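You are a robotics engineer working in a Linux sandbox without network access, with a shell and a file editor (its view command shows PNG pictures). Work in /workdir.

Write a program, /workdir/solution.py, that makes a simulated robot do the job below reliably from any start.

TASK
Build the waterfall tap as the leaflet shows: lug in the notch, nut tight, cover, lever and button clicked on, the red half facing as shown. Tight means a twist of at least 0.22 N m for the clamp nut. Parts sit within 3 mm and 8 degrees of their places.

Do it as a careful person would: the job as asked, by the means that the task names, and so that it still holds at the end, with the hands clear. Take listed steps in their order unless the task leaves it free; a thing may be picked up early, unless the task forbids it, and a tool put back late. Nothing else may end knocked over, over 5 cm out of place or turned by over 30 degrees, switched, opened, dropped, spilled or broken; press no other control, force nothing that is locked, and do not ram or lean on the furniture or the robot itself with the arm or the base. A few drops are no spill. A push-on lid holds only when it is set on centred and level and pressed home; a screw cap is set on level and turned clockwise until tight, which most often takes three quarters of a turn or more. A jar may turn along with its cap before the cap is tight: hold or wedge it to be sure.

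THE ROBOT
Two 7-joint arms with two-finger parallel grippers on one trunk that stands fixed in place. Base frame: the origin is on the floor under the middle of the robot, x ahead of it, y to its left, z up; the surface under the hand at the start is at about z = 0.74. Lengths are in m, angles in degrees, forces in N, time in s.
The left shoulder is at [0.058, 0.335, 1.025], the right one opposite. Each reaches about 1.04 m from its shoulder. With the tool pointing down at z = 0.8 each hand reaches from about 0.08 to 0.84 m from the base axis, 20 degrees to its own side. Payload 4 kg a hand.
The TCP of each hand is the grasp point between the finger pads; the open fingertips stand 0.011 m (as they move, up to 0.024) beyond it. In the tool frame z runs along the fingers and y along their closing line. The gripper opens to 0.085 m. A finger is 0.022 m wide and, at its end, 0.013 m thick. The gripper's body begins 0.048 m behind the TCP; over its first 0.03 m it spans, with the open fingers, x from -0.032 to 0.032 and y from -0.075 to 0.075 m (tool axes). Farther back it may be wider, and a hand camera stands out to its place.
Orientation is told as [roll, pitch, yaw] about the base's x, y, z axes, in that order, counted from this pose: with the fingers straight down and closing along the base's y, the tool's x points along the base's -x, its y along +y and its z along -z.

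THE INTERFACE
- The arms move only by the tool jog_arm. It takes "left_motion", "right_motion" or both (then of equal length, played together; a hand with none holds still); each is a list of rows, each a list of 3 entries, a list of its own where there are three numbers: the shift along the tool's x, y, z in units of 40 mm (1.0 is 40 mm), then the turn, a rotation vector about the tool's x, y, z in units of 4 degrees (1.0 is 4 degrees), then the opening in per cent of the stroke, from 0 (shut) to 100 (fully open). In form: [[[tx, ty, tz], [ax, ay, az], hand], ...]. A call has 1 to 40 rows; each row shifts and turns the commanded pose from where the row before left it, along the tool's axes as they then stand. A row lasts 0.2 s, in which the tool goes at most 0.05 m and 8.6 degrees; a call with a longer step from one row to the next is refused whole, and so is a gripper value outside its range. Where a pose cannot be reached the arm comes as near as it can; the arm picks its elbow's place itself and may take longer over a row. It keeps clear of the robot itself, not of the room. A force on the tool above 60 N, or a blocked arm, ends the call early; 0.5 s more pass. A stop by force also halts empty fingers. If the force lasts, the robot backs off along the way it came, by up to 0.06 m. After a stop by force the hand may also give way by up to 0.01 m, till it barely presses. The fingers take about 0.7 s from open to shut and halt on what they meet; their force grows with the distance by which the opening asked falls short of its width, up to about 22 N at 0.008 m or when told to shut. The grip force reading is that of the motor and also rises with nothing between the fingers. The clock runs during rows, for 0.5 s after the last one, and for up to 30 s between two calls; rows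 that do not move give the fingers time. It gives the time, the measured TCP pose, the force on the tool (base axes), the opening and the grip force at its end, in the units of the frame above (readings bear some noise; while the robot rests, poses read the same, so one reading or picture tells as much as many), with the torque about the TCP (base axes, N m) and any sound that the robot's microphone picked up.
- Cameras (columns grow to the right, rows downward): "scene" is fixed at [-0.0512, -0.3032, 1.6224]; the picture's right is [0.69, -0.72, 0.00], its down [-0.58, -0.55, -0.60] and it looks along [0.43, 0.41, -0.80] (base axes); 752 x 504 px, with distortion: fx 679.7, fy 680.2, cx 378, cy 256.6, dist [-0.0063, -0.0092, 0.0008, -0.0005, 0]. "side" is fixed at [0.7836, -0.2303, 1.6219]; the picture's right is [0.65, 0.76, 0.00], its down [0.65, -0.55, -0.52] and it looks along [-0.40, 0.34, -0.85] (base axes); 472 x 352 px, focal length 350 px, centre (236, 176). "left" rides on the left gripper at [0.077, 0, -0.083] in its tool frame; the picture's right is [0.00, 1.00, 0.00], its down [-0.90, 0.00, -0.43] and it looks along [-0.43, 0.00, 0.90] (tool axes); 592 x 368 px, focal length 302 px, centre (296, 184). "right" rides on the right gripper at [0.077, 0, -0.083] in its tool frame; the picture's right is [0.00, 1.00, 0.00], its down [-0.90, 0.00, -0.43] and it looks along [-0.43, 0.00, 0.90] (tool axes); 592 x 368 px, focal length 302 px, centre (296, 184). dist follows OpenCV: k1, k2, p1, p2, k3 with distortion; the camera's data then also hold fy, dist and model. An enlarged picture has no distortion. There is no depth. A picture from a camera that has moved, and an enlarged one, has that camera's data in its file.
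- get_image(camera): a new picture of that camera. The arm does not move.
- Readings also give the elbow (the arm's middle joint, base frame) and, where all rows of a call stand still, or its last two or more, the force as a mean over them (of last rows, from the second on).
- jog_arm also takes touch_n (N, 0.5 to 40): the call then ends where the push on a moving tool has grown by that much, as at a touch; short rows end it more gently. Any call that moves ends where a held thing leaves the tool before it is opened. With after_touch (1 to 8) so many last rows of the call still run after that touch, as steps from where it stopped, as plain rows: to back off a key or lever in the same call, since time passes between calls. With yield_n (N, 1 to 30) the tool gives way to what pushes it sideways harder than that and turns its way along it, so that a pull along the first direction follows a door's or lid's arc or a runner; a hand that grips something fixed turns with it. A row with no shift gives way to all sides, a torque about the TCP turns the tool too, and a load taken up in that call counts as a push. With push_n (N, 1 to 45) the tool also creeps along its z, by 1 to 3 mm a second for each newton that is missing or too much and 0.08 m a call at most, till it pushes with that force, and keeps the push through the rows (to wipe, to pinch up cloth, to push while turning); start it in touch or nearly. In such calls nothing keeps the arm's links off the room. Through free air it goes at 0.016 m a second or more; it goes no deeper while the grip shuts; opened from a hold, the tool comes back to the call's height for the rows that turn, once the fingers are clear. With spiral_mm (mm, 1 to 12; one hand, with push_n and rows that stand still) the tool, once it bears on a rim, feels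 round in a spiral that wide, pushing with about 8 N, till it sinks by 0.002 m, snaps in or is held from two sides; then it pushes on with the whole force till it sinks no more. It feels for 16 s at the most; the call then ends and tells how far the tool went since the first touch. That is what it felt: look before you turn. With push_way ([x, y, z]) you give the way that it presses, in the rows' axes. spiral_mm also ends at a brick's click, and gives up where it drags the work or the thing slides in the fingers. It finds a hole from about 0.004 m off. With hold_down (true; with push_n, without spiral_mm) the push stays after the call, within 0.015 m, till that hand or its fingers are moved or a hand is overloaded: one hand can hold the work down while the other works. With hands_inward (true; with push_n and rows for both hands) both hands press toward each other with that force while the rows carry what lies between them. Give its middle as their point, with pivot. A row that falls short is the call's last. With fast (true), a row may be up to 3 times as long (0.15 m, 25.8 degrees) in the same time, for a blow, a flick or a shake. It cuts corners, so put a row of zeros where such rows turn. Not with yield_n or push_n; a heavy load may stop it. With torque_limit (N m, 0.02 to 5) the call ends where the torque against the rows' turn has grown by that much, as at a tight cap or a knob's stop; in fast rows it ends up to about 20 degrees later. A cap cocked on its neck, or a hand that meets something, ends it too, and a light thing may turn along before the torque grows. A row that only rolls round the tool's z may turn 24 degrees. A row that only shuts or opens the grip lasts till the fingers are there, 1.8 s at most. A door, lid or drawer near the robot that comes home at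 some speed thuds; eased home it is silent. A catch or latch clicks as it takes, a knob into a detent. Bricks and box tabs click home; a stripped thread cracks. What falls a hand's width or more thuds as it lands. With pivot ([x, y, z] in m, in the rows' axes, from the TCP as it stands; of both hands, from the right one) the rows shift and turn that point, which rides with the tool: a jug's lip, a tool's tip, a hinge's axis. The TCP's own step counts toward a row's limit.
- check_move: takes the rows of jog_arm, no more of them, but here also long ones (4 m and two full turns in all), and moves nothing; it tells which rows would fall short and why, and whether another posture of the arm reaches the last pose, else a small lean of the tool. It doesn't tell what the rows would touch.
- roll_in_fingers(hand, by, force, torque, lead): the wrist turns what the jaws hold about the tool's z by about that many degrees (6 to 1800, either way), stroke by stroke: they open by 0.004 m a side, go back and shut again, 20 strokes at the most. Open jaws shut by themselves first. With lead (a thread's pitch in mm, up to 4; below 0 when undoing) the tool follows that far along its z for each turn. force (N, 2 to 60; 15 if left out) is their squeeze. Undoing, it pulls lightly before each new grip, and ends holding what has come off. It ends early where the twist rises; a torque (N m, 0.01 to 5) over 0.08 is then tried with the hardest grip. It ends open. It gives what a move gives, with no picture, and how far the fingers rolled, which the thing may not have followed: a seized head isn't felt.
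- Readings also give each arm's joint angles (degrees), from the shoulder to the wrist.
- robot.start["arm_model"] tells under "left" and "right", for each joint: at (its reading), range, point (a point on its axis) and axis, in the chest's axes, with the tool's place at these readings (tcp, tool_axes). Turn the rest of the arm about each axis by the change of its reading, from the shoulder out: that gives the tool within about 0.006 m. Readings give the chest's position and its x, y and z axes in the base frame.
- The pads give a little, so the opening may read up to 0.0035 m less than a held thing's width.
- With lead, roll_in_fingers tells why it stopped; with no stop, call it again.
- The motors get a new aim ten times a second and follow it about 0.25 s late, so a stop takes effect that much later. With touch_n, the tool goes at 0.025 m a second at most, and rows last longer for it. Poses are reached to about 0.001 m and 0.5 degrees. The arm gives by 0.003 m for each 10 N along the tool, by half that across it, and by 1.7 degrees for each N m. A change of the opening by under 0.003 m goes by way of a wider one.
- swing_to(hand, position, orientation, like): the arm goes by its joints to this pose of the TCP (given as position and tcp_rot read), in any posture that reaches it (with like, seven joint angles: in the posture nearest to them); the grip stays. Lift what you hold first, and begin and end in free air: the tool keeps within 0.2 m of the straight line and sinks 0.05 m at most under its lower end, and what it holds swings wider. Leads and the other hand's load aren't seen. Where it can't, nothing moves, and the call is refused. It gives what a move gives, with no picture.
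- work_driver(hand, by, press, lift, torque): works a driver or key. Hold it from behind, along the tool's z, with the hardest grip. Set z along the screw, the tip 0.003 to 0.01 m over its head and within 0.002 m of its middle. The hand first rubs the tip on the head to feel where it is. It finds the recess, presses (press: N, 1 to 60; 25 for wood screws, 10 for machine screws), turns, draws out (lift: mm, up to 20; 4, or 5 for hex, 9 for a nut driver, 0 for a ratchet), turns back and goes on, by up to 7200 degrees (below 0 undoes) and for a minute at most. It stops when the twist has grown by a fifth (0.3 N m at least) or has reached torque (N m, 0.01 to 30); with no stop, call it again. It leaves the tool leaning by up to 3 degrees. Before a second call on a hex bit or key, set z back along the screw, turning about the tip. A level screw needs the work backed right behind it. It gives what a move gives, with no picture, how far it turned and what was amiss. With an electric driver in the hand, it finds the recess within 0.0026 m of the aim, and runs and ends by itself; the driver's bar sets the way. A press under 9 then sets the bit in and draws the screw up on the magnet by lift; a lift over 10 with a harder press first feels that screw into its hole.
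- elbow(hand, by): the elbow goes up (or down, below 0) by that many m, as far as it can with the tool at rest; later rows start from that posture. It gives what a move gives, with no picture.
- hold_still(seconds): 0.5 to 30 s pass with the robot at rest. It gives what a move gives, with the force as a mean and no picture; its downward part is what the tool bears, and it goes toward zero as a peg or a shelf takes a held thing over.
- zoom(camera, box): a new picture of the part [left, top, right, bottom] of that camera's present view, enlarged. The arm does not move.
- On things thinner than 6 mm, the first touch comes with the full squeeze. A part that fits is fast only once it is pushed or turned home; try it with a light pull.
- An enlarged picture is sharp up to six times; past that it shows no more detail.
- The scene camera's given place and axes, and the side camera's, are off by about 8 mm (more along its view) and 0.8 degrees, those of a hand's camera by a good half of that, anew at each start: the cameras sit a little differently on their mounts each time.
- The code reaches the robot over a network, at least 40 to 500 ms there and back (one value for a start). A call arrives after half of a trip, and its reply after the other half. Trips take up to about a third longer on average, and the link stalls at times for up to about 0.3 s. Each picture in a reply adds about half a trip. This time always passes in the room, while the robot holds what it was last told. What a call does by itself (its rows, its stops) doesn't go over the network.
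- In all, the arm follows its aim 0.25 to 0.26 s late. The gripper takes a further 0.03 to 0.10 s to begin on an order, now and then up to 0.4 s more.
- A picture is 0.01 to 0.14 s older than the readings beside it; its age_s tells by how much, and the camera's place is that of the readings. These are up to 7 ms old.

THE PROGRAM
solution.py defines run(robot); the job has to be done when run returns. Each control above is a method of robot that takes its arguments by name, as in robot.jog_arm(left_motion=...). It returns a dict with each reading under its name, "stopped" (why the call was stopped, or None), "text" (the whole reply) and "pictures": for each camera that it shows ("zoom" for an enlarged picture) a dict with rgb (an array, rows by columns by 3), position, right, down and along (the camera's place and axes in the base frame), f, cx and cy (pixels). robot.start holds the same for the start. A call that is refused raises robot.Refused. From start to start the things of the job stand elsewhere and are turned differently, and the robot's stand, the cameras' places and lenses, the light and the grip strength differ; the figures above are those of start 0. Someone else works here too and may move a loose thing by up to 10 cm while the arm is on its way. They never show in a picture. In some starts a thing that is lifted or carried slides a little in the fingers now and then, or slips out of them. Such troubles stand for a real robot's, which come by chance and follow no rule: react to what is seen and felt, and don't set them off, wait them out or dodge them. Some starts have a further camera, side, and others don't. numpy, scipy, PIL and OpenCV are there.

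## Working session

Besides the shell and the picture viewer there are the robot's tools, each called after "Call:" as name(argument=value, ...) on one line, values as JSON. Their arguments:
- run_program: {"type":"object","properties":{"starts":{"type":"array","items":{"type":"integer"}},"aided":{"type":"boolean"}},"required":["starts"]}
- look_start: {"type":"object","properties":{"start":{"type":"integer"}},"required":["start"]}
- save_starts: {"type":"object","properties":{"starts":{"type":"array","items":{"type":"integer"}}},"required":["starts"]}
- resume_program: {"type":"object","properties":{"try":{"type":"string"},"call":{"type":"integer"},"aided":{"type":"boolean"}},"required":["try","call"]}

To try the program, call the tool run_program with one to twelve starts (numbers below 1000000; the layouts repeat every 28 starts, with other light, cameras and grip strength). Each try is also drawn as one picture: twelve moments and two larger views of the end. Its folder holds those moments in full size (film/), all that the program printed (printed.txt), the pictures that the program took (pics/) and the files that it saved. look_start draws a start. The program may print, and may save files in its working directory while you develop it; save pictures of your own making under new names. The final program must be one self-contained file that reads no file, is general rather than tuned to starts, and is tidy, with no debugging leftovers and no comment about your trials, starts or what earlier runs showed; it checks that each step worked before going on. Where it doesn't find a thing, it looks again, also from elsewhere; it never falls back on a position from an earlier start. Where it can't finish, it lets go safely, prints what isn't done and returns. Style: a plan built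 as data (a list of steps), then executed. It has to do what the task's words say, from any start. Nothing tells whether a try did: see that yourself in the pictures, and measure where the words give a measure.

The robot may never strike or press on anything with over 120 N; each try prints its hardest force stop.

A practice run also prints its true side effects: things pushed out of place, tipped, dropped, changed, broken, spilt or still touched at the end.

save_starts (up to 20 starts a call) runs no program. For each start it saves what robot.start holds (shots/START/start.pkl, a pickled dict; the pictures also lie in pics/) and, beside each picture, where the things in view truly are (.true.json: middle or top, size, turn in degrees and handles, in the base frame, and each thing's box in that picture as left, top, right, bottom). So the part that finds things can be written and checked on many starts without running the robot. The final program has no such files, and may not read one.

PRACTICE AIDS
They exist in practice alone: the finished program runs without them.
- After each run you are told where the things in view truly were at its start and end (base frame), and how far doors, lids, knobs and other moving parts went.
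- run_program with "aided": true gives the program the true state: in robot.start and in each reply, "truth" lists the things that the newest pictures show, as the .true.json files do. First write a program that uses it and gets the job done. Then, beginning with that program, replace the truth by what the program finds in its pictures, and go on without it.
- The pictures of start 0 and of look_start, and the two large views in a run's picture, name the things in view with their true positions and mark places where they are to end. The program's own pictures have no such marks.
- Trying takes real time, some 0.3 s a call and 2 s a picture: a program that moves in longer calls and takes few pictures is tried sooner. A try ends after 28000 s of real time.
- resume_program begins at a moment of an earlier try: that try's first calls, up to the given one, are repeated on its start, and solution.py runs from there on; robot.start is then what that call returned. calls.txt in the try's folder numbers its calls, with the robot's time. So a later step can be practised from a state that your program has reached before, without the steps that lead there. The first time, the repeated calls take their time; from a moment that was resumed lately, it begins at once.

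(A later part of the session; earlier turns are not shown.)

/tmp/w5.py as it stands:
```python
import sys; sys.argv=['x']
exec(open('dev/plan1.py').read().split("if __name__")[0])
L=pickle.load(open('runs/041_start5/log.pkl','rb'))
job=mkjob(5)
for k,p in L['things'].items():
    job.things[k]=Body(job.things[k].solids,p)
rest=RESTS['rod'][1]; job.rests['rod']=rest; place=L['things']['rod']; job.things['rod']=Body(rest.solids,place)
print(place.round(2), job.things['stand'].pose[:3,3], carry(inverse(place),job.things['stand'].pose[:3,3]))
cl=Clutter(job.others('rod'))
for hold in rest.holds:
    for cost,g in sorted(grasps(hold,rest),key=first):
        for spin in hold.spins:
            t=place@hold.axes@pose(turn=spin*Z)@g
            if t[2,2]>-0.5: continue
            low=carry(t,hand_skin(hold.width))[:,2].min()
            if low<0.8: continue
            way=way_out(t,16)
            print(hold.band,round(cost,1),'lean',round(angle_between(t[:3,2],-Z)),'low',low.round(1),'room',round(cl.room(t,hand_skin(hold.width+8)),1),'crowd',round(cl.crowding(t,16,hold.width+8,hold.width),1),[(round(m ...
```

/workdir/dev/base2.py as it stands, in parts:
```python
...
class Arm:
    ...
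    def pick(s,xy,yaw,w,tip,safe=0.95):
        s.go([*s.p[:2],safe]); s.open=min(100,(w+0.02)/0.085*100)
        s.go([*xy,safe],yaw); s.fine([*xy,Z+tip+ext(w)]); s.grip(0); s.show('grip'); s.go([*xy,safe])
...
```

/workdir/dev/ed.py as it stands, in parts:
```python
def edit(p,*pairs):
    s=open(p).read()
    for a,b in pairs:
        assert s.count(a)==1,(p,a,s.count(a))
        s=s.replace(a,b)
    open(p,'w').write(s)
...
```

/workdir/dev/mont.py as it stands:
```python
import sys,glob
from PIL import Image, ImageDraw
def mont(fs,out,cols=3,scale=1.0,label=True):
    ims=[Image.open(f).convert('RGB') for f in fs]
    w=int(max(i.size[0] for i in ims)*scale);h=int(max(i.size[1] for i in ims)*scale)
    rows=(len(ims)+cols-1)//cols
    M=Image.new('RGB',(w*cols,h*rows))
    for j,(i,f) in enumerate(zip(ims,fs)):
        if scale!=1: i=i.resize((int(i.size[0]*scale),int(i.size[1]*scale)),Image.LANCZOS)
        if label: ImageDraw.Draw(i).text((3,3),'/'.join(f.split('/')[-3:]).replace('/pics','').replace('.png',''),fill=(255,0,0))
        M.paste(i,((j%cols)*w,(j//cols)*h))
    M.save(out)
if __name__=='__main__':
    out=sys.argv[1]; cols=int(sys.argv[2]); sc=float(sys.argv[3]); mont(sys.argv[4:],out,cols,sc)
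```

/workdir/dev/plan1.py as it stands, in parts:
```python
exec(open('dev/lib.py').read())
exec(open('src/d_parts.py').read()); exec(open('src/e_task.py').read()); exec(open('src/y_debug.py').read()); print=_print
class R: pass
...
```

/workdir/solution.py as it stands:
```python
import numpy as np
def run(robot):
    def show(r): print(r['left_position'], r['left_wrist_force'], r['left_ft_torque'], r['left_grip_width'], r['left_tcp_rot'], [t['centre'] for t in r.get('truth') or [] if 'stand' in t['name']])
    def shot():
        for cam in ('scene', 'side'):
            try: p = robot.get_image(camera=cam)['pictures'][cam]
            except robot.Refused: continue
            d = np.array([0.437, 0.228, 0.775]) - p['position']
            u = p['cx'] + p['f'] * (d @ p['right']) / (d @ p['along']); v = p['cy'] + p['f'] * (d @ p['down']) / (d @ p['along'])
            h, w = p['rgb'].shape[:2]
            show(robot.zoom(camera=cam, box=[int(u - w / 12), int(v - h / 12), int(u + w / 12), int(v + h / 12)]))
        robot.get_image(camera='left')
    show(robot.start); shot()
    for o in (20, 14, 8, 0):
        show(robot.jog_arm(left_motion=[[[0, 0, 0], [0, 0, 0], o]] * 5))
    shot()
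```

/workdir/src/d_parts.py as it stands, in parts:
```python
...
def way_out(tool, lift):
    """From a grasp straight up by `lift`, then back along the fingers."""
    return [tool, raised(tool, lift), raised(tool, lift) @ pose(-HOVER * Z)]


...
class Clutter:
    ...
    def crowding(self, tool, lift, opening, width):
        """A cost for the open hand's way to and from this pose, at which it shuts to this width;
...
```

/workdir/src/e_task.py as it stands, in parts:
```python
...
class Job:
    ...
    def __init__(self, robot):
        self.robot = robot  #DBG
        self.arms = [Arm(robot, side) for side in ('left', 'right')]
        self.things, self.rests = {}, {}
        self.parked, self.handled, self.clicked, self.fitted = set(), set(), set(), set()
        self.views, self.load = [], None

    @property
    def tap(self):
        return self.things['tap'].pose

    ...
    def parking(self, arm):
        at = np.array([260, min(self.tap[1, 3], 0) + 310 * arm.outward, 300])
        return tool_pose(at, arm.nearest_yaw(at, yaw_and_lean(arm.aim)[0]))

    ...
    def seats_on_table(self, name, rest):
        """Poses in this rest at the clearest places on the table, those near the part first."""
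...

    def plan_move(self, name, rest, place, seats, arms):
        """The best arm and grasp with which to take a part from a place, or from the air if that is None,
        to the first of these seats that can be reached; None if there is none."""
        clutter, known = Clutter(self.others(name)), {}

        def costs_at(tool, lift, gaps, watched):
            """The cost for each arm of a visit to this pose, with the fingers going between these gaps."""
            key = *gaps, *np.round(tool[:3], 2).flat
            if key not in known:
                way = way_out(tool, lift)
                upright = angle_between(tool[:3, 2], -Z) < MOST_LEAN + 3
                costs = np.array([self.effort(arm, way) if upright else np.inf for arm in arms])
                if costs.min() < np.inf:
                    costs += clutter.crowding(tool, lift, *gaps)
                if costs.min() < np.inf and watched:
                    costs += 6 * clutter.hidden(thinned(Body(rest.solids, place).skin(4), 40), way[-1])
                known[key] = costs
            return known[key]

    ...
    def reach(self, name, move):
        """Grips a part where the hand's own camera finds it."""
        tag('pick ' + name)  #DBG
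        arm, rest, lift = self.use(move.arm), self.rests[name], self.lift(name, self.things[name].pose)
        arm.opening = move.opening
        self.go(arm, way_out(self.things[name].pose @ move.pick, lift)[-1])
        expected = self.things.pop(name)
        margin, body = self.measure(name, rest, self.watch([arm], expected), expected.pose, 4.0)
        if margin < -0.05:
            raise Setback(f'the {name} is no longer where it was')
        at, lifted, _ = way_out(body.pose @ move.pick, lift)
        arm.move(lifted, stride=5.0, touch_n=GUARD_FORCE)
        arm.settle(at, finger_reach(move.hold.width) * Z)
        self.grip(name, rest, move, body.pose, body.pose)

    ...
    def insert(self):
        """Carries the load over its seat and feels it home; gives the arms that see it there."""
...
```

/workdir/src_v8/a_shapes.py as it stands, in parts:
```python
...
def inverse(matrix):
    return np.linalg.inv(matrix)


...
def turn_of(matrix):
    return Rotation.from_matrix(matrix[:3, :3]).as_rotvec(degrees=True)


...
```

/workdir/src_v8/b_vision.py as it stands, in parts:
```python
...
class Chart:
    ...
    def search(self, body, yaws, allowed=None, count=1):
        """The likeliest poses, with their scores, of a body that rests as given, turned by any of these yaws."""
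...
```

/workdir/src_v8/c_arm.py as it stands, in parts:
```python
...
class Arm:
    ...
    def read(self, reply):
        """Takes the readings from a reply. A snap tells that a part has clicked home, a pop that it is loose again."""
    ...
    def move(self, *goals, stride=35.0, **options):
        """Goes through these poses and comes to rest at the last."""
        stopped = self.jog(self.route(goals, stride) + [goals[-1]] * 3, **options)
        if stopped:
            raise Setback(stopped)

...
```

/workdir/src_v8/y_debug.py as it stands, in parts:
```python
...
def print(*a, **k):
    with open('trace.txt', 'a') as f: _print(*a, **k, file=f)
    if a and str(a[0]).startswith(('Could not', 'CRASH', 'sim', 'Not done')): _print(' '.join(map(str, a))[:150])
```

Call:
resume_program(try="041_start4", call=318, aided=true)

```text
start 4: the program crashed; ended at 690 s after 2 calls; force stops 0; side effects: none; picture: runs/042_start4/film.png
truly, at the start (base frame, m): flow comb middle [0.504, 0.114, 0.753], turned 106.0 degrees; tap cartridge middle [0.337, -0.251, 0.775], turned -144.0 degrees; pop-up rod middle [0.453, 0.193, 0.79], turned -120.0 degrees; clamp nut middle [0.329, 0.072, 0.748], turned -159.0 degrees; dome cover middle [0.36, -0.167, 0.753], turned -118.0 degrees; mixer lever middle [0.53, -0.252, 0.752], turned -145.0 degrees; red and blue index button middle [0.336, 0.169, 0.747], turned 45.0 degrees; rod stand middle [0.453, 0.195, 0.756], turned -120.0 degrees; leaflet middle [0.712, 0.072, 0.873], turned -84.0 degrees
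truly, at the end (base frame, m): flow comb middle [0.504, 0.114, 0.753], turned 106.0 degrees; tap cartridge middle [0.404, -0.03, 0.851], turned -90.0 degrees; pop-up rod middle [0.412, 0.244, 0.745], turned -61.0 degrees; clamp nut middle [0.329, 0.072, 0.748], turned -159.0 degrees; dome cover middle [0.36, -0.167, 0.753], turned -118.0 degrees; mixer lever middle [0.53, -0.252, 0.752], turned -145.0 degrees; red and blue index button middle [0.336, 0.169, 0.747], turned 45.0 degrees; rod stand middle [0.453, 0.194, 0.756], turned -120.0 degrees; leaflet middle [0.712, 0.072, 0.873], turned -84.0 degrees
[0.4246, 0.2538, 0.7667] [-0.2, -0.3, -0.1] [0.01, 0.0, 0.01] 0.022 [-0.3, -3.0, -149.3] [[0.453, 0.194, 0.756]]
Traceback (most recent call last):
  File "solution.py", line 13, in run
    show(robot.start); shot()
                       ~~~~^^
  File "solution.py", line 11, in shot
    show(robot.zoom(camera=cam, box=[int(u - w / 12), int(v - h / 12), int(u + w / 12), int(v + h / 12)]))
    ~~~~^^^^^^^^^^^^^^^^^^^^^^^^^^^^^^^^^^^^^^^^^^^^^^^^^^^^^^^^^^^^^^^^^^^^^^^^^^^^^^^^^^^^^^^^^^^^^^^^^^
  File "solution.py", line 3, in show
    def show(r): print(r['left_position'], r['left_wrist_force'], r['left_ft_torque'], r['left_grip_width'], r['left_tcp_rot'], [t['centre'] for t in r.get('truth') or [] if 'stand' in t['name']])
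                       ~^^^^^^^^^^^^^^^^^
KeyError: 'left_position'
```

```bash
cd /workdir && sed -i 's/show(robot.zoom(\(.*\)))$/robot.zoom(\1)/' solution.py && sed -n 11p solution.py
```

```text
            robot.zoom(camera=cam, box=[int(u - w / 12), int(v - h / 12), int(u + w / 12), int(v + h / 12)])
```

Call:
resume_program(try="041_start4", call=318, aided=true)

```text
start 4: the program ran to its end; ended at 698 s after 14 calls; force stops 0; side effects: wt rod is still touched; picture: runs/043_start4/film.png
truly, at the start (base frame, m): flow comb middle [0.504, 0.114, 0.753], turned 106.0 degrees; tap cartridge middle [0.337, -0.251, 0.775], turned -144.0 degrees; pop-up rod middle [0.453, 0.193, 0.79], turned -120.0 degrees; clamp nut middle [0.329, 0.072, 0.748], turned -159.0 degrees; dome cover middle [0.36, -0.167, 0.753], turned -118.0 degrees; mixer lever middle [0.53, -0.252, 0.752], turned -145.0 degrees; red and blue index button middle [0.336, 0.169, 0.747], turned 45.0 degrees; rod stand middle [0.453, 0.195, 0.756], turned -120.0 degrees; leaflet middle [0.712, 0.072, 0.873], turned -84.0 degrees
truly, at the end (base frame, m): flow comb middle [0.504, 0.114, 0.753], turned 106.0 degrees; tap cartridge middle [0.404, -0.03, 0.851], turned -90.0 degrees; pop-up rod middle [0.411, 0.246, 0.745], turned -60.0 degrees; clamp nut middle [0.329, 0.072, 0.748], turned -159.0 degrees; dome cover middle [0.36, -0.167, 0.753], turned -118.0 degrees; mixer lever middle [0.53, -0.252, 0.752], turned -145.0 degrees; red and blue index button middle [0.336, 0.169, 0.747], turned 45.0 degrees; rod stand middle [0.453, 0.194, 0.756], turned -120.0 degrees; leaflet middle [0.712, 0.072, 0.873], turned -84.0 degrees
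[0.4246, 0.2538, 0.7667] [-0.2, -0.3, -0.1] [0.01, 0.0, 0.01] 0.022 [-0.3, -3.0, -149.3] [[0.453, 0.194, 0.756]]
[0.4246, 0.2538, 0.7667] [0.5, 0.2, 0.7] [-0.01, 0.01, 0.01] 0.0168 [-0.3, -3.0, -148.9] [[0.453, 0.194, 0.756]]
[0.4246, 0.2538, 0.7667] [0.2, -0.1, -0.2] [0.03, -0.02, 0.01] 0.012 [-0.3, -3.0, -148.9] [[0.453, 0.194, 0.756]]
[0.4246, 0.2538, 0.7667] [-1.1, -0.1, -0.2] [0.02, 0.05, 0.0] 0.006 [-0.3, -3.0, -148.9] [[0.453, 0.194, 0.756]]
[0.4246, 0.2538, 0.7667] [-0.2, 0.6, 0.8] [-0.03, 0.01, -0.01] 0.0059 [-0.3, -3.0, -148.9] [[0.453, 0.194, 0.756]]
```

```bash
cd /workdir && cat > solution.py <<'EOF'
import numpy as np
def run(robot):
    def show(r): print(r['time_s'], r['left_position'], r['left_wrist_force'], r['left_ft_torque'], r['left_grip_width'], r['left_tcp_rot'], r['stopped'])
    def truth(): print([t['centre'] for t in robot.get_image(camera='left')['truth'] if 'rod' in t['name']])
    def go(o, n=1, d=(0, 0, 0)): show(robot.jog_arm(left_motion=[[[x / 40 / n for x in d], [0, 0, 0], o]] * n))
    show(robot.start)
    for k in range(3):
        go(0); truth(); go(0, 4, (0, 0, -16)); go(0, 8, (0, 0, 16)); go(26); truth()
        go(26, 2, (0, 0, -0.5))
EOF
```

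```text
(no output)
```

Call:
resume_program(try="041_start4", call=318, aided=true)

```text
start 4: the program ran to its end; ended at 711 s after 21 calls; force stops 0; side effects: none; picture: runs/044_start4/film.png
truly, at the start (base frame, m): flow comb middle [0.504, 0.114, 0.753], turned 106.0 degrees; tap cartridge middle [0.337, -0.251, 0.775], turned -144.0 degrees; pop-up rod middle [0.453, 0.193, 0.79], turned -120.0 degrees; clamp nut middle [0.329, 0.072, 0.748], turned -159.0 degrees; dome cover middle [0.36, -0.167, 0.753], turned -118.0 degrees; mixer lever middle [0.53, -0.252, 0.752], turned -145.0 degrees; red and blue index button middle [0.336, 0.169, 0.747], turned 45.0 degrees; rod stand middle [0.453, 0.195, 0.756], turned -120.0 degrees; leaflet middle [0.712, 0.072, 0.873], turned -84.0 degrees
truly, at the end (base frame, m): flow comb middle [0.504, 0.114, 0.753], turned 106.0 degrees; tap cartridge middle [0.404, -0.03, 0.851], turned -90.0 degrees; pop-up rod middle [0.409, 0.246, 0.745], turned -60.0 degrees; clamp nut middle [0.329, 0.072, 0.748], turned -159.0 degrees; dome cover middle [0.36, -0.167, 0.753], turned -118.0 degrees; mixer lever middle [0.53, -0.252, 0.752], turned -145.0 degrees; red and blue index button middle [0.336, 0.169, 0.747], turned 45.0 degrees; rod stand middle [0.453, 0.194, 0.756], turned -120.0 degrees; leaflet middle [0.712, 0.072, 0.873], turned -84.0 degrees
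689.4 [0.4246, 0.2538, 0.7667] [-0.2, -0.3, -0.1] [0.01, 0.0, 0.01] 0.022 [-0.3, -3.0, -149.3] None
690.6 [0.4247, 0.2538, 0.7667] [-0.8, 0.3, 0.8] [0.03, 0.0, 0.03] 0.0056 [-0.3, -3.0, -148.9] None
[[0.411, 0.245, 0.745], [0.453, 0.194, 0.756]]
692.2 [0.4254, 0.255, 0.7828] [-0.4, -0.2, -0.7] [0.04, -0.03, 0.01] 0.0056 [-0.3, -3.0, -148.9] None
694.4 [0.4237, 0.2544, 0.7667] [-0.2, 0.2, -0.2] [0.0, 0.01, 0.05] 0.0056 [-0.3, -3.0, -148.9] None
695.5 [0.4237, 0.2544, 0.7667] [0.0, -0.4, -0.2] [-0.03, 0.01, -0.03] 0.0221 [-0.3, -3.0, -148.9] None
[[0.41, 0.246, 0.745], [0.453, 0.194, 0.756]]
696.6 [0.4237, 0.2544, 0.7667] [0.3, -0.4, -0.1] [-0.03, 0.0, -0.02] 0.0221 [-0.3, -3.0, -148.9] None
697.9 [0.4237, 0.2544, 0.7667] [-0.1, 0.3, -0.3] [-0.03, -0.01, 0.03] 0.0057 [-0.3, -3.0, -148.9] None
[[0.41, 0.246, 0.745], [0.453, 0.194, 0.756]]
699.5 [0.4244, 0.2542, 0.7822] [-0.3, 0.4, -1.1] [-0.01, -0.03, 0.0] 0.0057 [-0.3, -3.0, -148.9] None
701.7 [0.4248, 0.2536, 0.7672] [-0.2, 0.1, -0.2] [0.01, -0.01, 0.0] 0.0057 [-0.3, -3.0, -148.9] None
702.7 [0.4247, 0.2537, 0.7672] [-0.3, 0.7, -0.2] [-0.03, 0.0, 0.01] 0.0216 [-0.3, -3.0, -148.9] None
[[0.411, 0.246, 0.745], [0.453, 0.194, 0.756]]
703.9 [0.4247, 0.2537, 0.7672] [-0.1, 0.5, 0.0] [0.0, 0.01, -0.01] 0.0216 [-0.3, -3.0, -148.9] None
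704.9 [0.4247, 0.2537, 0.7672] [-1.0, 0.4, -0.3] [0.0, 0.0, 0.01] 0.0055 [-0.3, -3.0, -148.9] None
[[0.411, 0.246, 0.745], [0.453, 0.194, 0.756]]
706.5 [0.425, 0.2547, 0.7836] [-0.2, -0.3, -0.9] [0.0, -0.02, 0.0] 0.0055 [-0.3, -2.9, -148.9] None
708.8 [0.4234, 0.2545, 0.7676] [-0.3, 0.0, 0.3] [0.02, 0.03, -0.02] 0.0055 [-0.2, -3.0, -148.9] None
709.9 [0.4232, 0.2544, 0.7676] [0.8, 0.5, -0.2] [0.01, 0.05, 0.0] 0.0222 [-0.3, -3.0, -148.9] None
[[0.409, 0.246, 0.745], [0.453, 0.194, 0.756]]
711.0 [0.4232, 0.2544, 0.7676] [0.9, -0.1, -0.3] [0.02, 0.0, -0.03] 0.0222 [-0.3, -3.0, -148.9] None
```

```bash
cd /workdir && export OMP_NUM_THREADS=1 OPENBLAS_NUM_THREADS=1 && python3 - <<'EOF'
exec(open('dev/ed.py').read())
edit('src/e_task.py',
("""    `rests` how it lay there, and `load` what is being carried.\"\"\"""",
"""    `rests` how it lay there, `load` what is being carried, and `tried` the tool poses used so far on each part.\"\"\""""),
("        self.views, self.load = [], None\n","        self.views, self.tried, self.load = [], [], None\n"),
("min(self.tap[1, 3], 0) + 310 * arm.outward","min(self.tap[1, 3], 0) + 350 * arm.outward"),
("""    def plan_move(self, name, rest, place, seats, arms):""",
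"""    def repeats(self, name, arm, tool):
        \"\"\"How often the arm has been at about this pose with this part; what failed once may well fail again.\"\"\"
        changes = [inverse(tool) @ other for part, by, other in self.tried if part == name and by is arm]
        return sum(np.linalg.norm(change[:3, 3]) < 12 and np.linalg.norm(turn_of(change)) < 20 for change in changes)

    def plan_move(self, name, rest, place, seats, arms):"""),
("""                    costs += clutter.crowding(tool, lift, *gaps)
""","""                    costs += clutter.crowding(tool, lift, *gaps)
                    costs += [2 * self.repeats(name, arm, tool) for arm in arms]
"""),
("""        arm.opening = move.opening
        self.go(arm, way_out(self.things[name].pose @ move.pick, lift)[-1])
""","""        arm.opening = move.opening
        self.tried += [(name, arm, place @ move.pick) for place in (self.things[name].pose, move.goal)]
        self.go(arm, way_out(self.things[name].pose @ move.pick, lift)[-1])
"""),
)
EOF
awk 'length>120 && !/#DBG/ {print FILENAME": "FNR}' src/[a-e]*.py; cat >> /tmp/w5.py <<'EOF'
print('----')
for k in range(3):
    m=job.plan_move('rod',rest,place,job.seats_on_table('rod',rest),job.arms)
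    print(m.arm.side,m.cost,m.hold.band,m.pick[:3,3],m.goal[:3,3])
    job.tried+=[('rod',m.arm,p@m.pick) for p in (place,m.goal)]
EOF
python3 /tmp/w5.py 2>&1 | tail -4
```

```text
----
right 9.43631641801916 (18, 40) [-21.5   0.   29. ] [448.5 165.1   3. ]
right 11.439785555370033 (18, 40) [-21.5   0.   29. ] [455.2 140.2   3. ]
right 13.442571867374612 (18, 40) [-21.5   0.   29. ] [430.2 183.4   3. ]
```

```bash
cd /workdir && grep -h "left the tool" runs/0*/trace.txt -H 2>/dev/null | grep -v "Could not" | cut -c1-150 | head -50; ls runs | cut -d_ -f1 | uniq -c | tr '\n' ' '
```

```text
runs/023_start0/trace.txt:    [359] pick cartridge l [467.6 246.8 152.7] F[-0.4  0.5  0.2] gap 0.0 | row 10 (left hand): the held thing left the tool 
runs/023_start0/trace.txt:SETBACK set the cartridge in, lug in the notch: stopped in row 10 (left hand): the held thing left the tool; the commanded p
runs/023_start11/trace.txt:    [214] insert comb l [448.5 149.8 177.2] F[ 0.5  0.  -0.7] gap 0.2 | row 12 (left hand): the held thing left the tool | 
runs/023_start11/trace.txt:SETBACK set the comb into the spout: stopped in row 12 (left hand): the held thing left the tool; the commanded pose is now
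runs/024_start10/trace.txt:    [772] insert button r [404.   20.9 210.8] F[0.6 0.4 0. ] gap 0.0 | row 12 (right hand): the held thing left the tool | 
runs/026_start23/trace.txt:    [864] insert lever l [514.  -99.9 196.1] F[ 1.1  0.9 -0.2] gap 0.0 | row 9 (left hand): the held thing left the tool | 
runs/028_start3/trace.txt:    [714] pick lever r [496.5 106.1  47.7] F[-0.3  0.8 -0.3] gap 0.2 | row 7 (right hand): the held thing left the tool | 
runs/028_start7/trace.txt:    [348] insert cartridge l [469.9  72.4 208.5] F[-0.6 -1.  -0.8] gap 0.0 | row 12 (left hand): the held thing left the too
runs/029_start29/trace.txt:    [461] pick cartridge l [359.1 172.2 155.4] F[-0.3  0.7 -1.2] gap 0.0 | row 1 (left hand): the held thing left the tool 
runs/029_start30/trace.txt:    [405] pick nut l [663.1 222.2 112. ] F[ 0.4  0.5 -0.1] gap 0.0 | row 7 (left hand): the held thing left the tool | 
runs/029_start36/trace.txt:    [331] pick nut l [275.1 -86.1  43.4] F[-0.5  0.5  0.5] gap 0.2 | row 7 (left hand): the held thing left the tool | 
runs/030_start41/trace.txt:    [1093] hand over comb l [ 407.5 -170.3  277.8] F[2.1 0.2 0.3] gap 0.0 | row 12 (left hand): the held thing left the too
runs/030_start43/trace.txt:    [989] pick rod l [577.7 306.9  32.4] F[-0.6  0.   0.6] gap 0.0 | row 1 (left hand): the held thing left the tool | 
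runs/030_start45/trace.txt:    [970] pick nut l [347.2 107.8 112.6] F[-0.5  0.5  0.2] gap 0.0 | row 8 (left hand): the held thing left the tool | 
runs/030_start46/trace.txt:    [1716] pick rod l [524.6 331.8  32.2] F[-0.1  0.1  0.5] gap 0.0 | row 1 (left hand): the held thing left the tool | 
runs/030_start47/trace.txt:    [293] pick lever r [ 620.8 -213.1  170. ] F[ 0.7 -1.3 -0.3] gap 0.2 | row 13 (right hand): the held thing left the tool
runs/030_start47/trace.txt:    [802] pick cover l [489.1 376.  119.4] F[ 1.3  1.1 -0.1] gap 0.1 | row 8 (left hand): the held thing left the tool | 
runs/030_start47/trace.txt:    [1468] pick rod l [619.4 254.   45.7] F[-0.2  0.1  1. ] gap 0.0 | row 1 (left hand): the held thing left the tool | 
runs/030_start49/trace.txt:    [336] pick lever l [494.2 -17.2 112.2] F[0.6 0.4 0.4] gap 0.0 | row 8 (left hand): the held thing left the tool | 
runs/030_start49/trace.txt:    [432] pick lever l [457.5 -21.9 113.2] F[-0.1 -0.2  0.6] gap 0.0 | row 8 (left hand): the held thing left the tool | 
runs/030_start49/trace.txt:    [1189] hand over cover r [ 448.8 -138.8  300.4] F[ 0.2 -1.1  0.6] gap 0.0 | row 28 (right hand): the held thing left th
runs/030_start49/trace.txt:    [1314] set down cover l [424.4 -95.3 258.4] F[-0.7  0.1 -0.7] gap 0.2 | row 15 (left hand): the held thing left the too
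runs/030_start50/trace.txt:    [604] pick nut l [363.5 153.5 111.5] F[ 0.  -0.4  0.5] gap 0.1 | row 8 (left hand): the held thing left the tool | 
runs/030_start50/trace.txt:    [1311] pick rod l [406.  185.9  33.7] F[ 0.2 -0.2 -0.1] gap 0.2 | row 3 (left hand): the held thing left the tool | har
runs/031_start121/trace.txt:    [639] pick cover r [ 429.6 -197.9   50.9] F[-0.6  0.5  0.4] gap 0.0 | row 1 (right hand): the held thing left the tool
runs/031_start121/trace.txt:    [717] pick cover r [ 431.5 -203.1  110.2] F[0.1 0.1 0. ] gap 0.0 | row 8 (right hand): the held thing left the tool | 
runs/035_start140/trace.txt:    [764] pick lever r [ 460.1 -221.8  113.2] F[ 0.2  0.5 -0.3] gap 0.1 | row 8 (right hand): the held thing left the tool
runs/036_start144/trace.txt:    [794] pick lever r [ 542.2 -270.4  113. ] F[0.2 1.2 0.1] gap 0.3 | row 8 (right hand): the held thing left the tool | 
runs/036_start144/trace.txt:    [1032] pick lever r [ 442.8 -250.9  113.1] F[ 0.1  0.5 -0.6] gap 0.2 | row 8 (right hand): the held thing left the too
runs/038_start147/trace.txt:    [350] pick nut l [372.2 246.3  43.7] F[-1.2  0.5  0.4] gap 0.3 | row 7 (left hand): the held thing left the tool | 
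runs/039_start149/trace.txt:    [889] set down cover r [ 459.2 -258.2  210.4] F[ 0.4 -0.2  0.2] gap 0.0 | row 18 (right hand): the held thing left the
runs/039_start160/trace.txt:    [455] pick nut l [276.   42.1  43.5] F[ 0.1 -0.2 -0.8] gap 0.0 | row 7 (left hand): the held thing left the tool | 
runs/039_start160/trace.txt:    [1301] set down cover l [ 447.1 -249.4  118.6] F[-0.4 -0.4  1.7] gap 0.2 | row 9 (left hand): the held thing left the 
runs/041_start4/trace.txt:    [694] pick rod l [423.4 254.4  31.5] F[-0.4  0.3 -0.8] gap 0.0 | row 3 (left hand): the held thing left the tool | 
runs/041_start4/trace.txt:    [776] pick rod l [421.8 255.1  31.9] F[ 0.1 -0.7  1.2] gap 0.0 | row 4 (left hand): the held thing left the tool | 
runs/041_start4/trace.txt:    [861] pick rod l [422.1 254.9  32.6] F[-0.2 -0.4  0.6] gap 0.0 | row 4 (left hand): the held thing left the tool | 
      1 003       1 004       1 005       1 006       1 007       1 008       1 009       1 010       1 011       1 012       1 013       1 014       3 015       2 016      12 017       1 018      10 019       2 020       1 021       1 022      12 023       6 024       8 025      10 026       3 027      10 028      10 029      10 030      12 031      12 032       1 033       1 034       2 035       4 036       2 037       3 038       6 039      12 040       6 041       1 042       1 043       1 044 
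```

```bash
cd /workdir && rm -rf src_v9; cp -r src src_v9 && python3 dev/build.py solution.py no src/a_shapes.py src/b_vision.py src/c_arm.py src/d_parts.py src/e_task.py && python3 -c "import solution" && grep -c "DBG" solution.py; wc -l solution.py
```

```text
0
1829 solution.py
```

Call:
run_program(starts=[182,183,184,185,186,187,188,189,190,191,192,193], aided=false)

```text
start 182: the program ran to its end; ended at 1167 s after 459 calls; force stops 0; side effects: none; picture: runs/045_start182/film.png
truly, at the start (base frame, m): flow comb middle [0.429, 0.184, 0.753], turned -112.0 degrees; tap cartridge middle [0.464, 0.087, 0.775], turned 26.0 degrees; pop-up rod middle [0.629, 0.126, 0.79], turned -70.0 degrees; clamp nut middle [0.383, 0.054, 0.748], turned -2.0 degrees; dome cover middle [0.565, -0.146, 0.753], turned 17.0 degrees; mixer lever middle [0.457, -0.279, 0.752], turned 49.0 degrees; red and blue index button middle [0.446, -0.181, 0.747], turned 115.0 degrees; rod stand middle [0.628, 0.128, 0.756], turned -70.0 degrees; leaflet middle [0.821, 0.09, 0.873], turned -77.0 degrees
truly, at the end (base frame, m): flow comb middle [0.43, -0.031, 0.815], turned -90.0 degrees; tap cartridge middle [0.503, -0.03, 0.851], turned -86.0 degrees; pop-up rod middle [0.547, -0.031, 0.8], turned 35.0 degrees; clamp nut middle [0.505, -0.03, 0.853], turned -94.0 degrees; dome cover middle [0.505, -0.03, 0.857], turned -29.0 degrees; mixer lever middle [0.483, -0.03, 0.885], turned -89.0 degrees; red and blue index button middle [0.505, -0.03, 0.899], turned -89.0 degrees
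Could not set the cartridge in, lug in the notch: the cartridge has slipped
Could not set the nut on: stopped in row 7 (right hand): the held thing left the tool; the commanded pose is now the measured one

start 183: the program ran to its end; ended at 979 s after 408 calls; force stops 0; side effects: none; picture: runs/045_start183/film.png
truly, at the start (base frame, m): flow comb middle [0.585, 0.001, 0.753], turned -36.0 degrees; tap cartridge middle [0.477, -0.11, 0.775], turned 7.0 degrees; pop-up rod middle [0.433, 0.287, 0.79], turned -54.0 degrees; clamp nut middle [0.379, 0.079, 0.748], turned 2.0 degrees; dome cover middle [0.523, -0.205, 0.753], turned -179.0 degrees; mixer lever middle [0.439, -0.302, 0.752], turned -44.0 degrees; red and blue index button middle [0.594, -0.06, 0.747], turned -139.0 degrees; rod stand middle [0.431, 0.288, 0.756], turned -54.0 degrees; leaflet middle [0.758, -0.004, 0.873], turned -82.0 degrees
truly, at the end (base frame, m): flow comb middle [0.429, 0.02, 0.815], turned -90.0 degrees; tap cartridge middle [0.503, 0.02, 0.851], turned -88.0 degrees; pop-up rod middle [0.547, 0.02, 0.8], turned -39.0 degrees; clamp nut middle [0.505, 0.02, 0.853], turned -101.0 degrees; dome cover middle [0.505, 0.02, 0.857], turned -164.0 degrees; mixer lever middle [0.483, 0.02, 0.885], turned -91.0 degrees; red and blue index button middle [0.505, 0.02, 0.899], turned -90.0 degrees; rod stand middle [0.431, 0.288, 0.756], turned -54.0 degrees
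Could not click the lever on: stopped in row 3 (right hand): the force on the tool changed by as much as was asked; the commanded pose now lies on the row's line, as far along as the tool got

start 184: the program ran to its end; ended at 1114 s after 421 calls; force stops 0; side effects: none; picture: runs/045_start184/film.png
truly, at the start (base frame, m): flow comb middle [0.516, -0.014, 0.753], turned -1.0 degrees; tap cartridge middle [0.629, 0.231, 0.775], turned -170.0 degrees; pop-up rod middle [0.745, 0.153, 0.79], turned -75.0 degrees; clamp nut middle [0.616, 0.066, 0.748], turned 149.0 degrees; dome cover middle [0.562, -0.22, 0.753], turned -86.0 degrees; mixer lever middle [0.664, -0.238, 0.752], turned -77.0 degrees; red and blue index button middle [0.568, -0.109, 0.747], turned -14.0 degrees; rod stand middle [0.744, 0.154, 0.756], turned -75.0 degrees
truly, at the end (base frame, m): flow comb middle [0.58, -0.08, 0.815], turned -90.0 degrees; tap cartridge middle [0.653, -0.08, 0.851], turned -89.0 degrees; pop-up rod middle [0.696, -0.08, 0.8], turned -38.0 degrees; clamp nut middle [0.655, -0.08, 0.853], turned 162.0 degrees; dome cover middle [0.655, -0.08, 0.857], turned -71.0 degrees; mixer lever middle [0.633, -0.08, 0.885], turned -90.0 degrees; red and blue index button middle [0.655, -0.08, 0.899], turned -91.0 degrees
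Could not set the nut on: the fingers missed the nut

start 185: the program ran to its end; ended at 1445 s after 604 calls; force stops 0; side effects: none; picture: runs/045_start185/film.png
truly, at the start (base frame, m): flow comb middle [0.328, 0.042, 0.753], turned -1.0 degrees; tap cartridge middle [0.572, 0.22, 0.775], turned 78.0 degrees; pop-up rod middle [0.406, 0.027, 0.79], turned -51.0 degrees; clamp nut middle [0.336, 0.197, 0.748], turned 61.0 degrees; dome cover middle [0.551, 0.08, 0.753], turned -82.0 degrees; mixer lever middle [0.546, -0.076, 0.752], turned -58.0 degrees; red and blue index button middle [0.44, -0.35, 0.747], turned -159.0 degrees; rod stand middle [0.405, 0.028, 0.756], turned -51.0 degrees; leaflet middle [0.783, -0.147, 0.873], turned -84.0 degrees
truly, at the end (base frame, m): flow comb middle [0.38, -0.081, 0.815], turned 90.0 degrees; tap cartridge middle [0.453, -0.08, 0.851], turned -91.0 degrees; pop-up rod middle [0.497, -0.08, 0.8], turned -156.0 degrees; clamp nut middle [0.455, -0.08, 0.853], turned -30.0 degrees; dome cover middle [0.455, -0.08, 0.857], turned 110.0 degrees; mixer lever middle [0.433, -0.08, 0.885], turned -89.0 degrees; red and blue index button middle [0.455, -0.08, 0.899], turned -90.0 degrees; rod stand middle [0.406, 0.027, 0.756], turned -51.0 degrees
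Could not set the cartridge in, lug in the notch: stopped in row 12 (left hand): the held thing left the tool; the commanded pose is now the measured one
Could not click the cover on: the fingers missed the cover
Could not click the cover on: stopped in row 8 (left hand): the held thing left the tool; the commanded pose is now the measured one

start 186: the program ran to its end; ended at 989 s after 378 calls; force stops 0; side effects: none; picture: runs/045_start186/film.png
truly, at the start (base frame, m): flow comb middle [0.455, 0.116, 0.753], turned -96.0 degrees; tap cartridge middle [0.65, -0.241, 0.775], turned 40.0 degrees; pop-up rod middle [0.512, 0.069, 0.79], turned -103.0 degrees; clamp nut middle [0.586, 0.179, 0.748], turned 167.0 degrees; dome cover middle [0.439, -0.131, 0.753], turned 165.0 degrees; mixer lever middle [0.548, -0.309, 0.752], turned -70.0 degrees; red and blue index button middle [0.476, 0.003, 0.747], turned 172.0 degrees; rod stand middle [0.512, 0.07, 0.756], turned -103.0 degrees
truly, at the end (base frame, m): flow comb middle [0.479, -0.08, 0.815], turned -90.0 degrees; tap cartridge middle [0.554, -0.08, 0.851], turned -90.0 degrees; pop-up rod middle [0.597, -0.08, 0.8], turned 152.0 degrees; clamp nut middle [0.555, -0.08, 0.853], turned -135.0 degrees; dome cover middle [0.555, -0.08, 0.857], turned 134.0 degrees; mixer lever middle [0.533, -0.08, 0.885], turned -89.0 degrees; red and blue index button middle [0.555, -0.08, 0.899], turned -91.0 degrees; rod stand middle [0.512, 0.07, 0.756], turned -103.0 degrees

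start 187: the program ran to its end; ended at 1089 s after 398 calls; force stops 0; side effects: none; picture: runs/045_start187/film.png
truly, at the start (base frame, m): flow comb middle [0.623, -0.053, 0.753], turned -95.0 degrees; tap cartridge middle [0.675, 0.039, 0.775], turned -54.0 degrees; pop-up rod middle [0.552, 0.19, 0.79], turned -81.0 degrees; clamp nut middle [0.681, 0.224, 0.748], turned 63.0 degrees; dome cover middle [0.445, 0.091, 0.753], turned -5.0 degrees; mixer lever middle [0.639, -0.195, 0.752], turned -14.0 degrees; red and blue index button middle [0.48, -0.033, 0.747], turned 4.0 degrees; rod stand middle [0.551, 0.192, 0.756], turned -81.0 degrees
truly, at the end (base frame, m): flow comb middle [0.48, 0.02, 0.815], turned -90.0 degrees; tap cartridge middle [0.554, 0.02, 0.851], turned -91.0 degrees; pop-up rod middle [0.598, 0.019, 0.8], turned 9.0 degrees; clamp nut middle [0.555, 0.02, 0.853], turned 119.0 degrees; dome cover middle [0.555, 0.02, 0.857], turned -65.0 degrees; mixer lever middle [0.533, 0.02, 0.885], turned -91.0 degrees; red and blue index button middle [0.555, 0.02, 0.899], turned -90.0 degrees; rod stand middle [0.551, 0.191, 0.756], turned -81.0 degrees
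Could not click the button in: stopped in row 5 (right hand): the force on the tool changed by as much as was asked; the commanded pose now lies on the row's line, as far along as the tool got

start 188: the program ran to its end; ended at 980 s after 406 calls; force stops 0; side effects: none; picture: runs/045_start188/film.png
truly, at the start (base frame, m): flow comb middle [0.527, 0.043, 0.753], turned -166.0 degrees; tap cartridge middle [0.278, 0.125, 0.775], turned 118.0 degrees; pop-up rod middle [0.307, 0.215, 0.79], turned -83.0 degrees; clamp nut middle [0.271, 0.035, 0.748], turned 56.0 degrees; dome cover middle [0.477, -0.163, 0.753], turned 99.0 degrees; mixer lever middle [0.298, -0.122, 0.752], turned -19.0 degrees; red and blue index button middle [0.419, -0.107, 0.747], turned 113.0 degrees; rod stand middle [0.306, 0.217, 0.756], turned -83.0 degrees; leaflet middle [0.719, -0.148, 0.873], turned -94.0 degrees
truly, at the end (base frame, m): flow comb middle [0.33, -0.03, 0.815], turned 90.0 degrees; tap cartridge middle [0.403, -0.03, 0.851], turned -91.0 degrees; pop-up rod middle [0.447, -0.03, 0.8], turned -68.0 degrees; clamp nut middle [0.405, -0.03, 0.853], turned -61.0 degrees; dome cover middle [0.405, -0.03, 0.857], turned 112.0 degrees; mixer lever middle [0.383, -0.03, 0.885], turned -91.0 degrees; red and blue index button middle [0.405, -0.03, 0.899], turned -90.0 degrees; rod stand middle [0.306, 0.217, 0.756], turned -83.0 degrees

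start 189: the program ran to its end; ended at 892 s after 386 calls; force stops 0; side effects: none; picture: runs/045_start189/film.png
truly, at the start (base frame, m): flow comb middle [0.487, 0.114, 0.753], turned 37.0 degrees; tap cartridge middle [0.321, 0.362, 0.775], turned -43.0 degrees; pop-up rod middle [0.411, 0.209, 0.79], turned -123.0 degrees; clamp nut middle [0.282, 0.028, 0.748], turned 14.0 degrees; dome cover middle [0.441, -0.231, 0.753], turned -54.0 degrees; mixer lever middle [0.516, -0.012, 0.752], turned 102.0 degrees; red and blue index button middle [0.297, 0.299, 0.747], turned -138.0 degrees; leaflet middle [0.703, -0.052, 0.873], turned -93.0 degrees; rod stand middle [0.411, 0.21, 0.756], turned -123.0 degrees
truly, at the end (base frame, m): flow comb middle [0.33, 0.07, 0.815], turned 90.0 degrees; tap cartridge middle [0.403, 0.07, 0.851], turned -89.0 degrees; pop-up rod middle [0.447, 0.071, 0.8], turned -34.0 degrees; clamp nut middle [0.405, 0.07, 0.853], turned -15.0 degrees; dome cover middle [0.405, 0.07, 0.857], turned -72.0 degrees; mixer lever middle [0.383, 0.07, 0.885], turned -89.0 degrees; red and blue index button middle [0.405, 0.07, 0.899], turned -90.0 degrees; rod stand middle [0.411, 0.21, 0.756], turned -123.0 degrees

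start 190: the program ran to its end; ended at 867 s after 372 calls; force stops 0; side effects: none; picture: runs/045_start190/film.png
truly, at the start (base frame, m): flow comb middle [0.319, -0.214, 0.753], turned -159.0 degrees; tap cartridge middle [0.235, -0.013, 0.775], turned 172.0 degrees; pop-up rod middle [0.31, 0.033, 0.79], turned -103.0 degrees; clamp nut middle [0.363, 0.154, 0.748], turned -14.0 degrees; dome cover middle [0.432, -0.188, 0.753], turned 73.0 degrees; mixer lever middle [0.409, -0.007, 0.752], turned -19.0 degrees; red and blue index button middle [0.487, -0.124, 0.747], turned 143.0 degrees; rod stand middle [0.31, 0.034, 0.756], turned -103.0 degrees; leaflet middle [0.722, -0.016, 0.873], turned -98.0 degrees
truly, at the end (base frame, m): flow comb middle [0.33, -0.08, 0.815], turned -90.0 degrees; tap cartridge middle [0.403, -0.08, 0.851], turned -90.0 degrees; pop-up rod middle [0.447, -0.08, 0.8], turned 167.0 degrees; clamp nut middle [0.405, -0.08, 0.853], turned -117.0 degrees; dome cover middle [0.405, -0.08, 0.857], turned 13.0 degrees; mixer lever middle [0.383, -0.079, 0.885], turned -92.0 degrees; red and blue index button middle [0.405, -0.08, 0.899], turned -91.0 degrees; rod stand middle [0.309, 0.034, 0.756], turned -103.0 degrees

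start 191: the program ran to its end; ended at 1003 s after 384 calls; force stops 0; side effects: none; picture: runs/045_start191/film.png
truly, at the start (base frame, m): flow comb middle [0.506, 0.204, 0.753], turned 175.0 degrees; tap cartridge middle [0.686, -0.029, 0.775], turned 103.0 degrees; pop-up rod middle [0.566, 0.277, 0.79], turned -71.0 degrees; clamp nut middle [0.525, 0.105, 0.748], turned -143.0 degrees; dome cover middle [0.435, -0.026, 0.753], turned 30.0 degrees; mixer lever middle [0.493, -0.134, 0.752], turned 179.0 degrees; red and blue index button middle [0.56, -0.211, 0.747], turned 70.0 degrees; rod stand middle [0.565, 0.278, 0.756], turned -71.0 degrees; leaflet middle [0.887, -0.103, 0.873], turned -94.0 degrees
truly, at the end (base frame, m): flow comb middle [0.48, 0.019, 0.815], turned 90.0 degrees; tap cartridge middle [0.553, 0.02, 0.851], turned -91.0 degrees; pop-up rod middle [0.597, 0.019, 0.8], turned -11.0 degrees; clamp nut middle [0.555, 0.02, 0.853], turned 97.0 degrees; dome cover middle [0.555, 0.02, 0.857], turned 30.0 degrees; mixer lever middle [0.533, 0.02, 0.885], turned -90.0 degrees; red and blue index button middle [0.555, 0.02, 0.899], turned -91.0 degrees; rod stand middle [0.565, 0.277, 0.756], turned -71.0 degrees

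start 192: the program ran to its end; ended at 1751 s after 671 calls; force stops 0; side effects: none; picture: runs/045_start192/film.png
truly, at the start (base frame, m): flow comb middle [0.38, 0.18, 0.753], turned -158.0 degrees; tap cartridge middle [0.35, -0.017, 0.775], turned 106.0 degrees; pop-up rod middle [0.456, 0.071, 0.79], turned -55.0 degrees; clamp nut middle [0.443, 0.206, 0.748], turned -59.0 degrees; dome cover middle [0.529, -0.202, 0.753], turned 6.0 degrees; mixer lever middle [0.443, -0.259, 0.752], turned 147.0 degrees; red and blue index button middle [0.354, -0.201, 0.747], turned -1.0 degrees; rod stand middle [0.454, 0.072, 0.756], turned -55.0 degrees; leaflet middle [0.728, -0.046, 0.873], turned -80.0 degrees
truly, at the end (base frame, m): flow comb middle [0.379, -0.081, 0.815], turned 90.0 degrees; tap cartridge middle [0.453, -0.08, 0.851], turned -88.0 degrees; pop-up rod middle [0.497, -0.08, 0.8], turned -168.0 degrees; clamp nut middle [0.455, -0.08, 0.853], turned 19.0 degrees; dome cover middle [0.455, -0.08, 0.857], turned -24.0 degrees; mixer lever middle [0.433, -0.08, 0.885], turned -90.0 degrees; red and blue index button middle [0.455, -0.08, 0.899], turned -89.0 degrees; rod stand middle [0.454, 0.072, 0.756], turned -55.0 degrees
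Could not click the lever on: stopped in row 7 (right hand): the held thing left the tool; the commanded pose is now the measured one
Could not click the lever on: stopped in row 11 (right hand): the held thing left the tool; the commanded pose is now the measured one
Could not click the button in: the fingers missed the button
Could not click the button in: stopped in row 13 (right hand): the held thing left the tool; the commanded pose is now the measured one
Could not click the button in: stopped in row 8 (right hand): the held thing left the tool; the commanded pose is now the measured one
Could not click the button in: stopped in row 3 (left hand): the held thing left the tool; the commanded pose is now the measured one

start 193: the program ran to its end; ended at 1062 s after 454 calls; force stops 0; side effects: none; picture: runs/045_start193/film.png
truly, at the start (base frame, m): flow comb middle [0.325, 0.123, 0.753], turned 101.0 degrees; tap cartridge middle [0.346, 0.23, 0.775], turned -98.0 degrees; pop-up rod middle [0.467, 0.025, 0.79], turned -105.0 degrees; clamp nut middle [0.421, 0.12, 0.748], turned 42.0 degrees; dome cover middle [0.328, 0.015, 0.753], turned -46.0 degrees; mixer lever middle [0.487, -0.339, 0.752], turned 67.0 degrees; red and blue index button middle [0.564, -0.242, 0.747], turned -53.0 degrees; leaflet middle [0.638, 0.005, 0.873], turned -93.0 degrees; rod stand middle [0.467, 0.026, 0.756], turned -105.0 degrees
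truly, at the end (base frame, m): flow comb middle [0.379, -0.08, 0.815], turned 90.0 degrees; tap cartridge middle [0.453, -0.08, 0.851], turned -85.0 degrees; pop-up rod middle [0.496, -0.08, 0.8], turned 165.0 degrees; clamp nut middle [0.455, -0.08, 0.853], turned 114.0 degrees; dome cover middle [0.455, -0.08, 0.857], turned -25.0 degrees; mixer lever middle [0.433, -0.08, 0.885], turned -89.0 degrees; red and blue index button middle [0.455, -0.08, 0.899], turned -90.0 degrees; rod stand middle [0.467, 0.025, 0.756], turned -105.0 degrees
Could not set the cartridge in, lug in the notch: stopped in row 7 (left hand): the held thing left the tool; the commanded pose is now the measured one
```

```bash
cd /workdir && python3 - <<'EOF'
import glob,re,os,sys
sys.path.insert(0,'dev')
from mont import mont
fs=[]
for r in ('045_start183','045_start187'):
    p=sorted(glob.glob(f'runs/{r}/pics/*.png'))
    idx=[i for i,f in enumerate(p) if re.search(r'/(\d+)_(left|right)\.png',f) and int(os.path.basename(f)[:3])>100]
    print(r,[os.path.basename(p[i]) for i in idx])
    i=idx[0]; fs+=[p[i-1]]+p[i:i+4]+p[i+4:i+7]
mont(fs,'v/m1.png',4,0.55)
EOF
```

```text
045_start183 ['319_right.png', '322_left.png', '324_left.png', '326_right.png']
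045_start187 ['344_right.png', '347_left.png', '349_left.png', '351_right.png']
```

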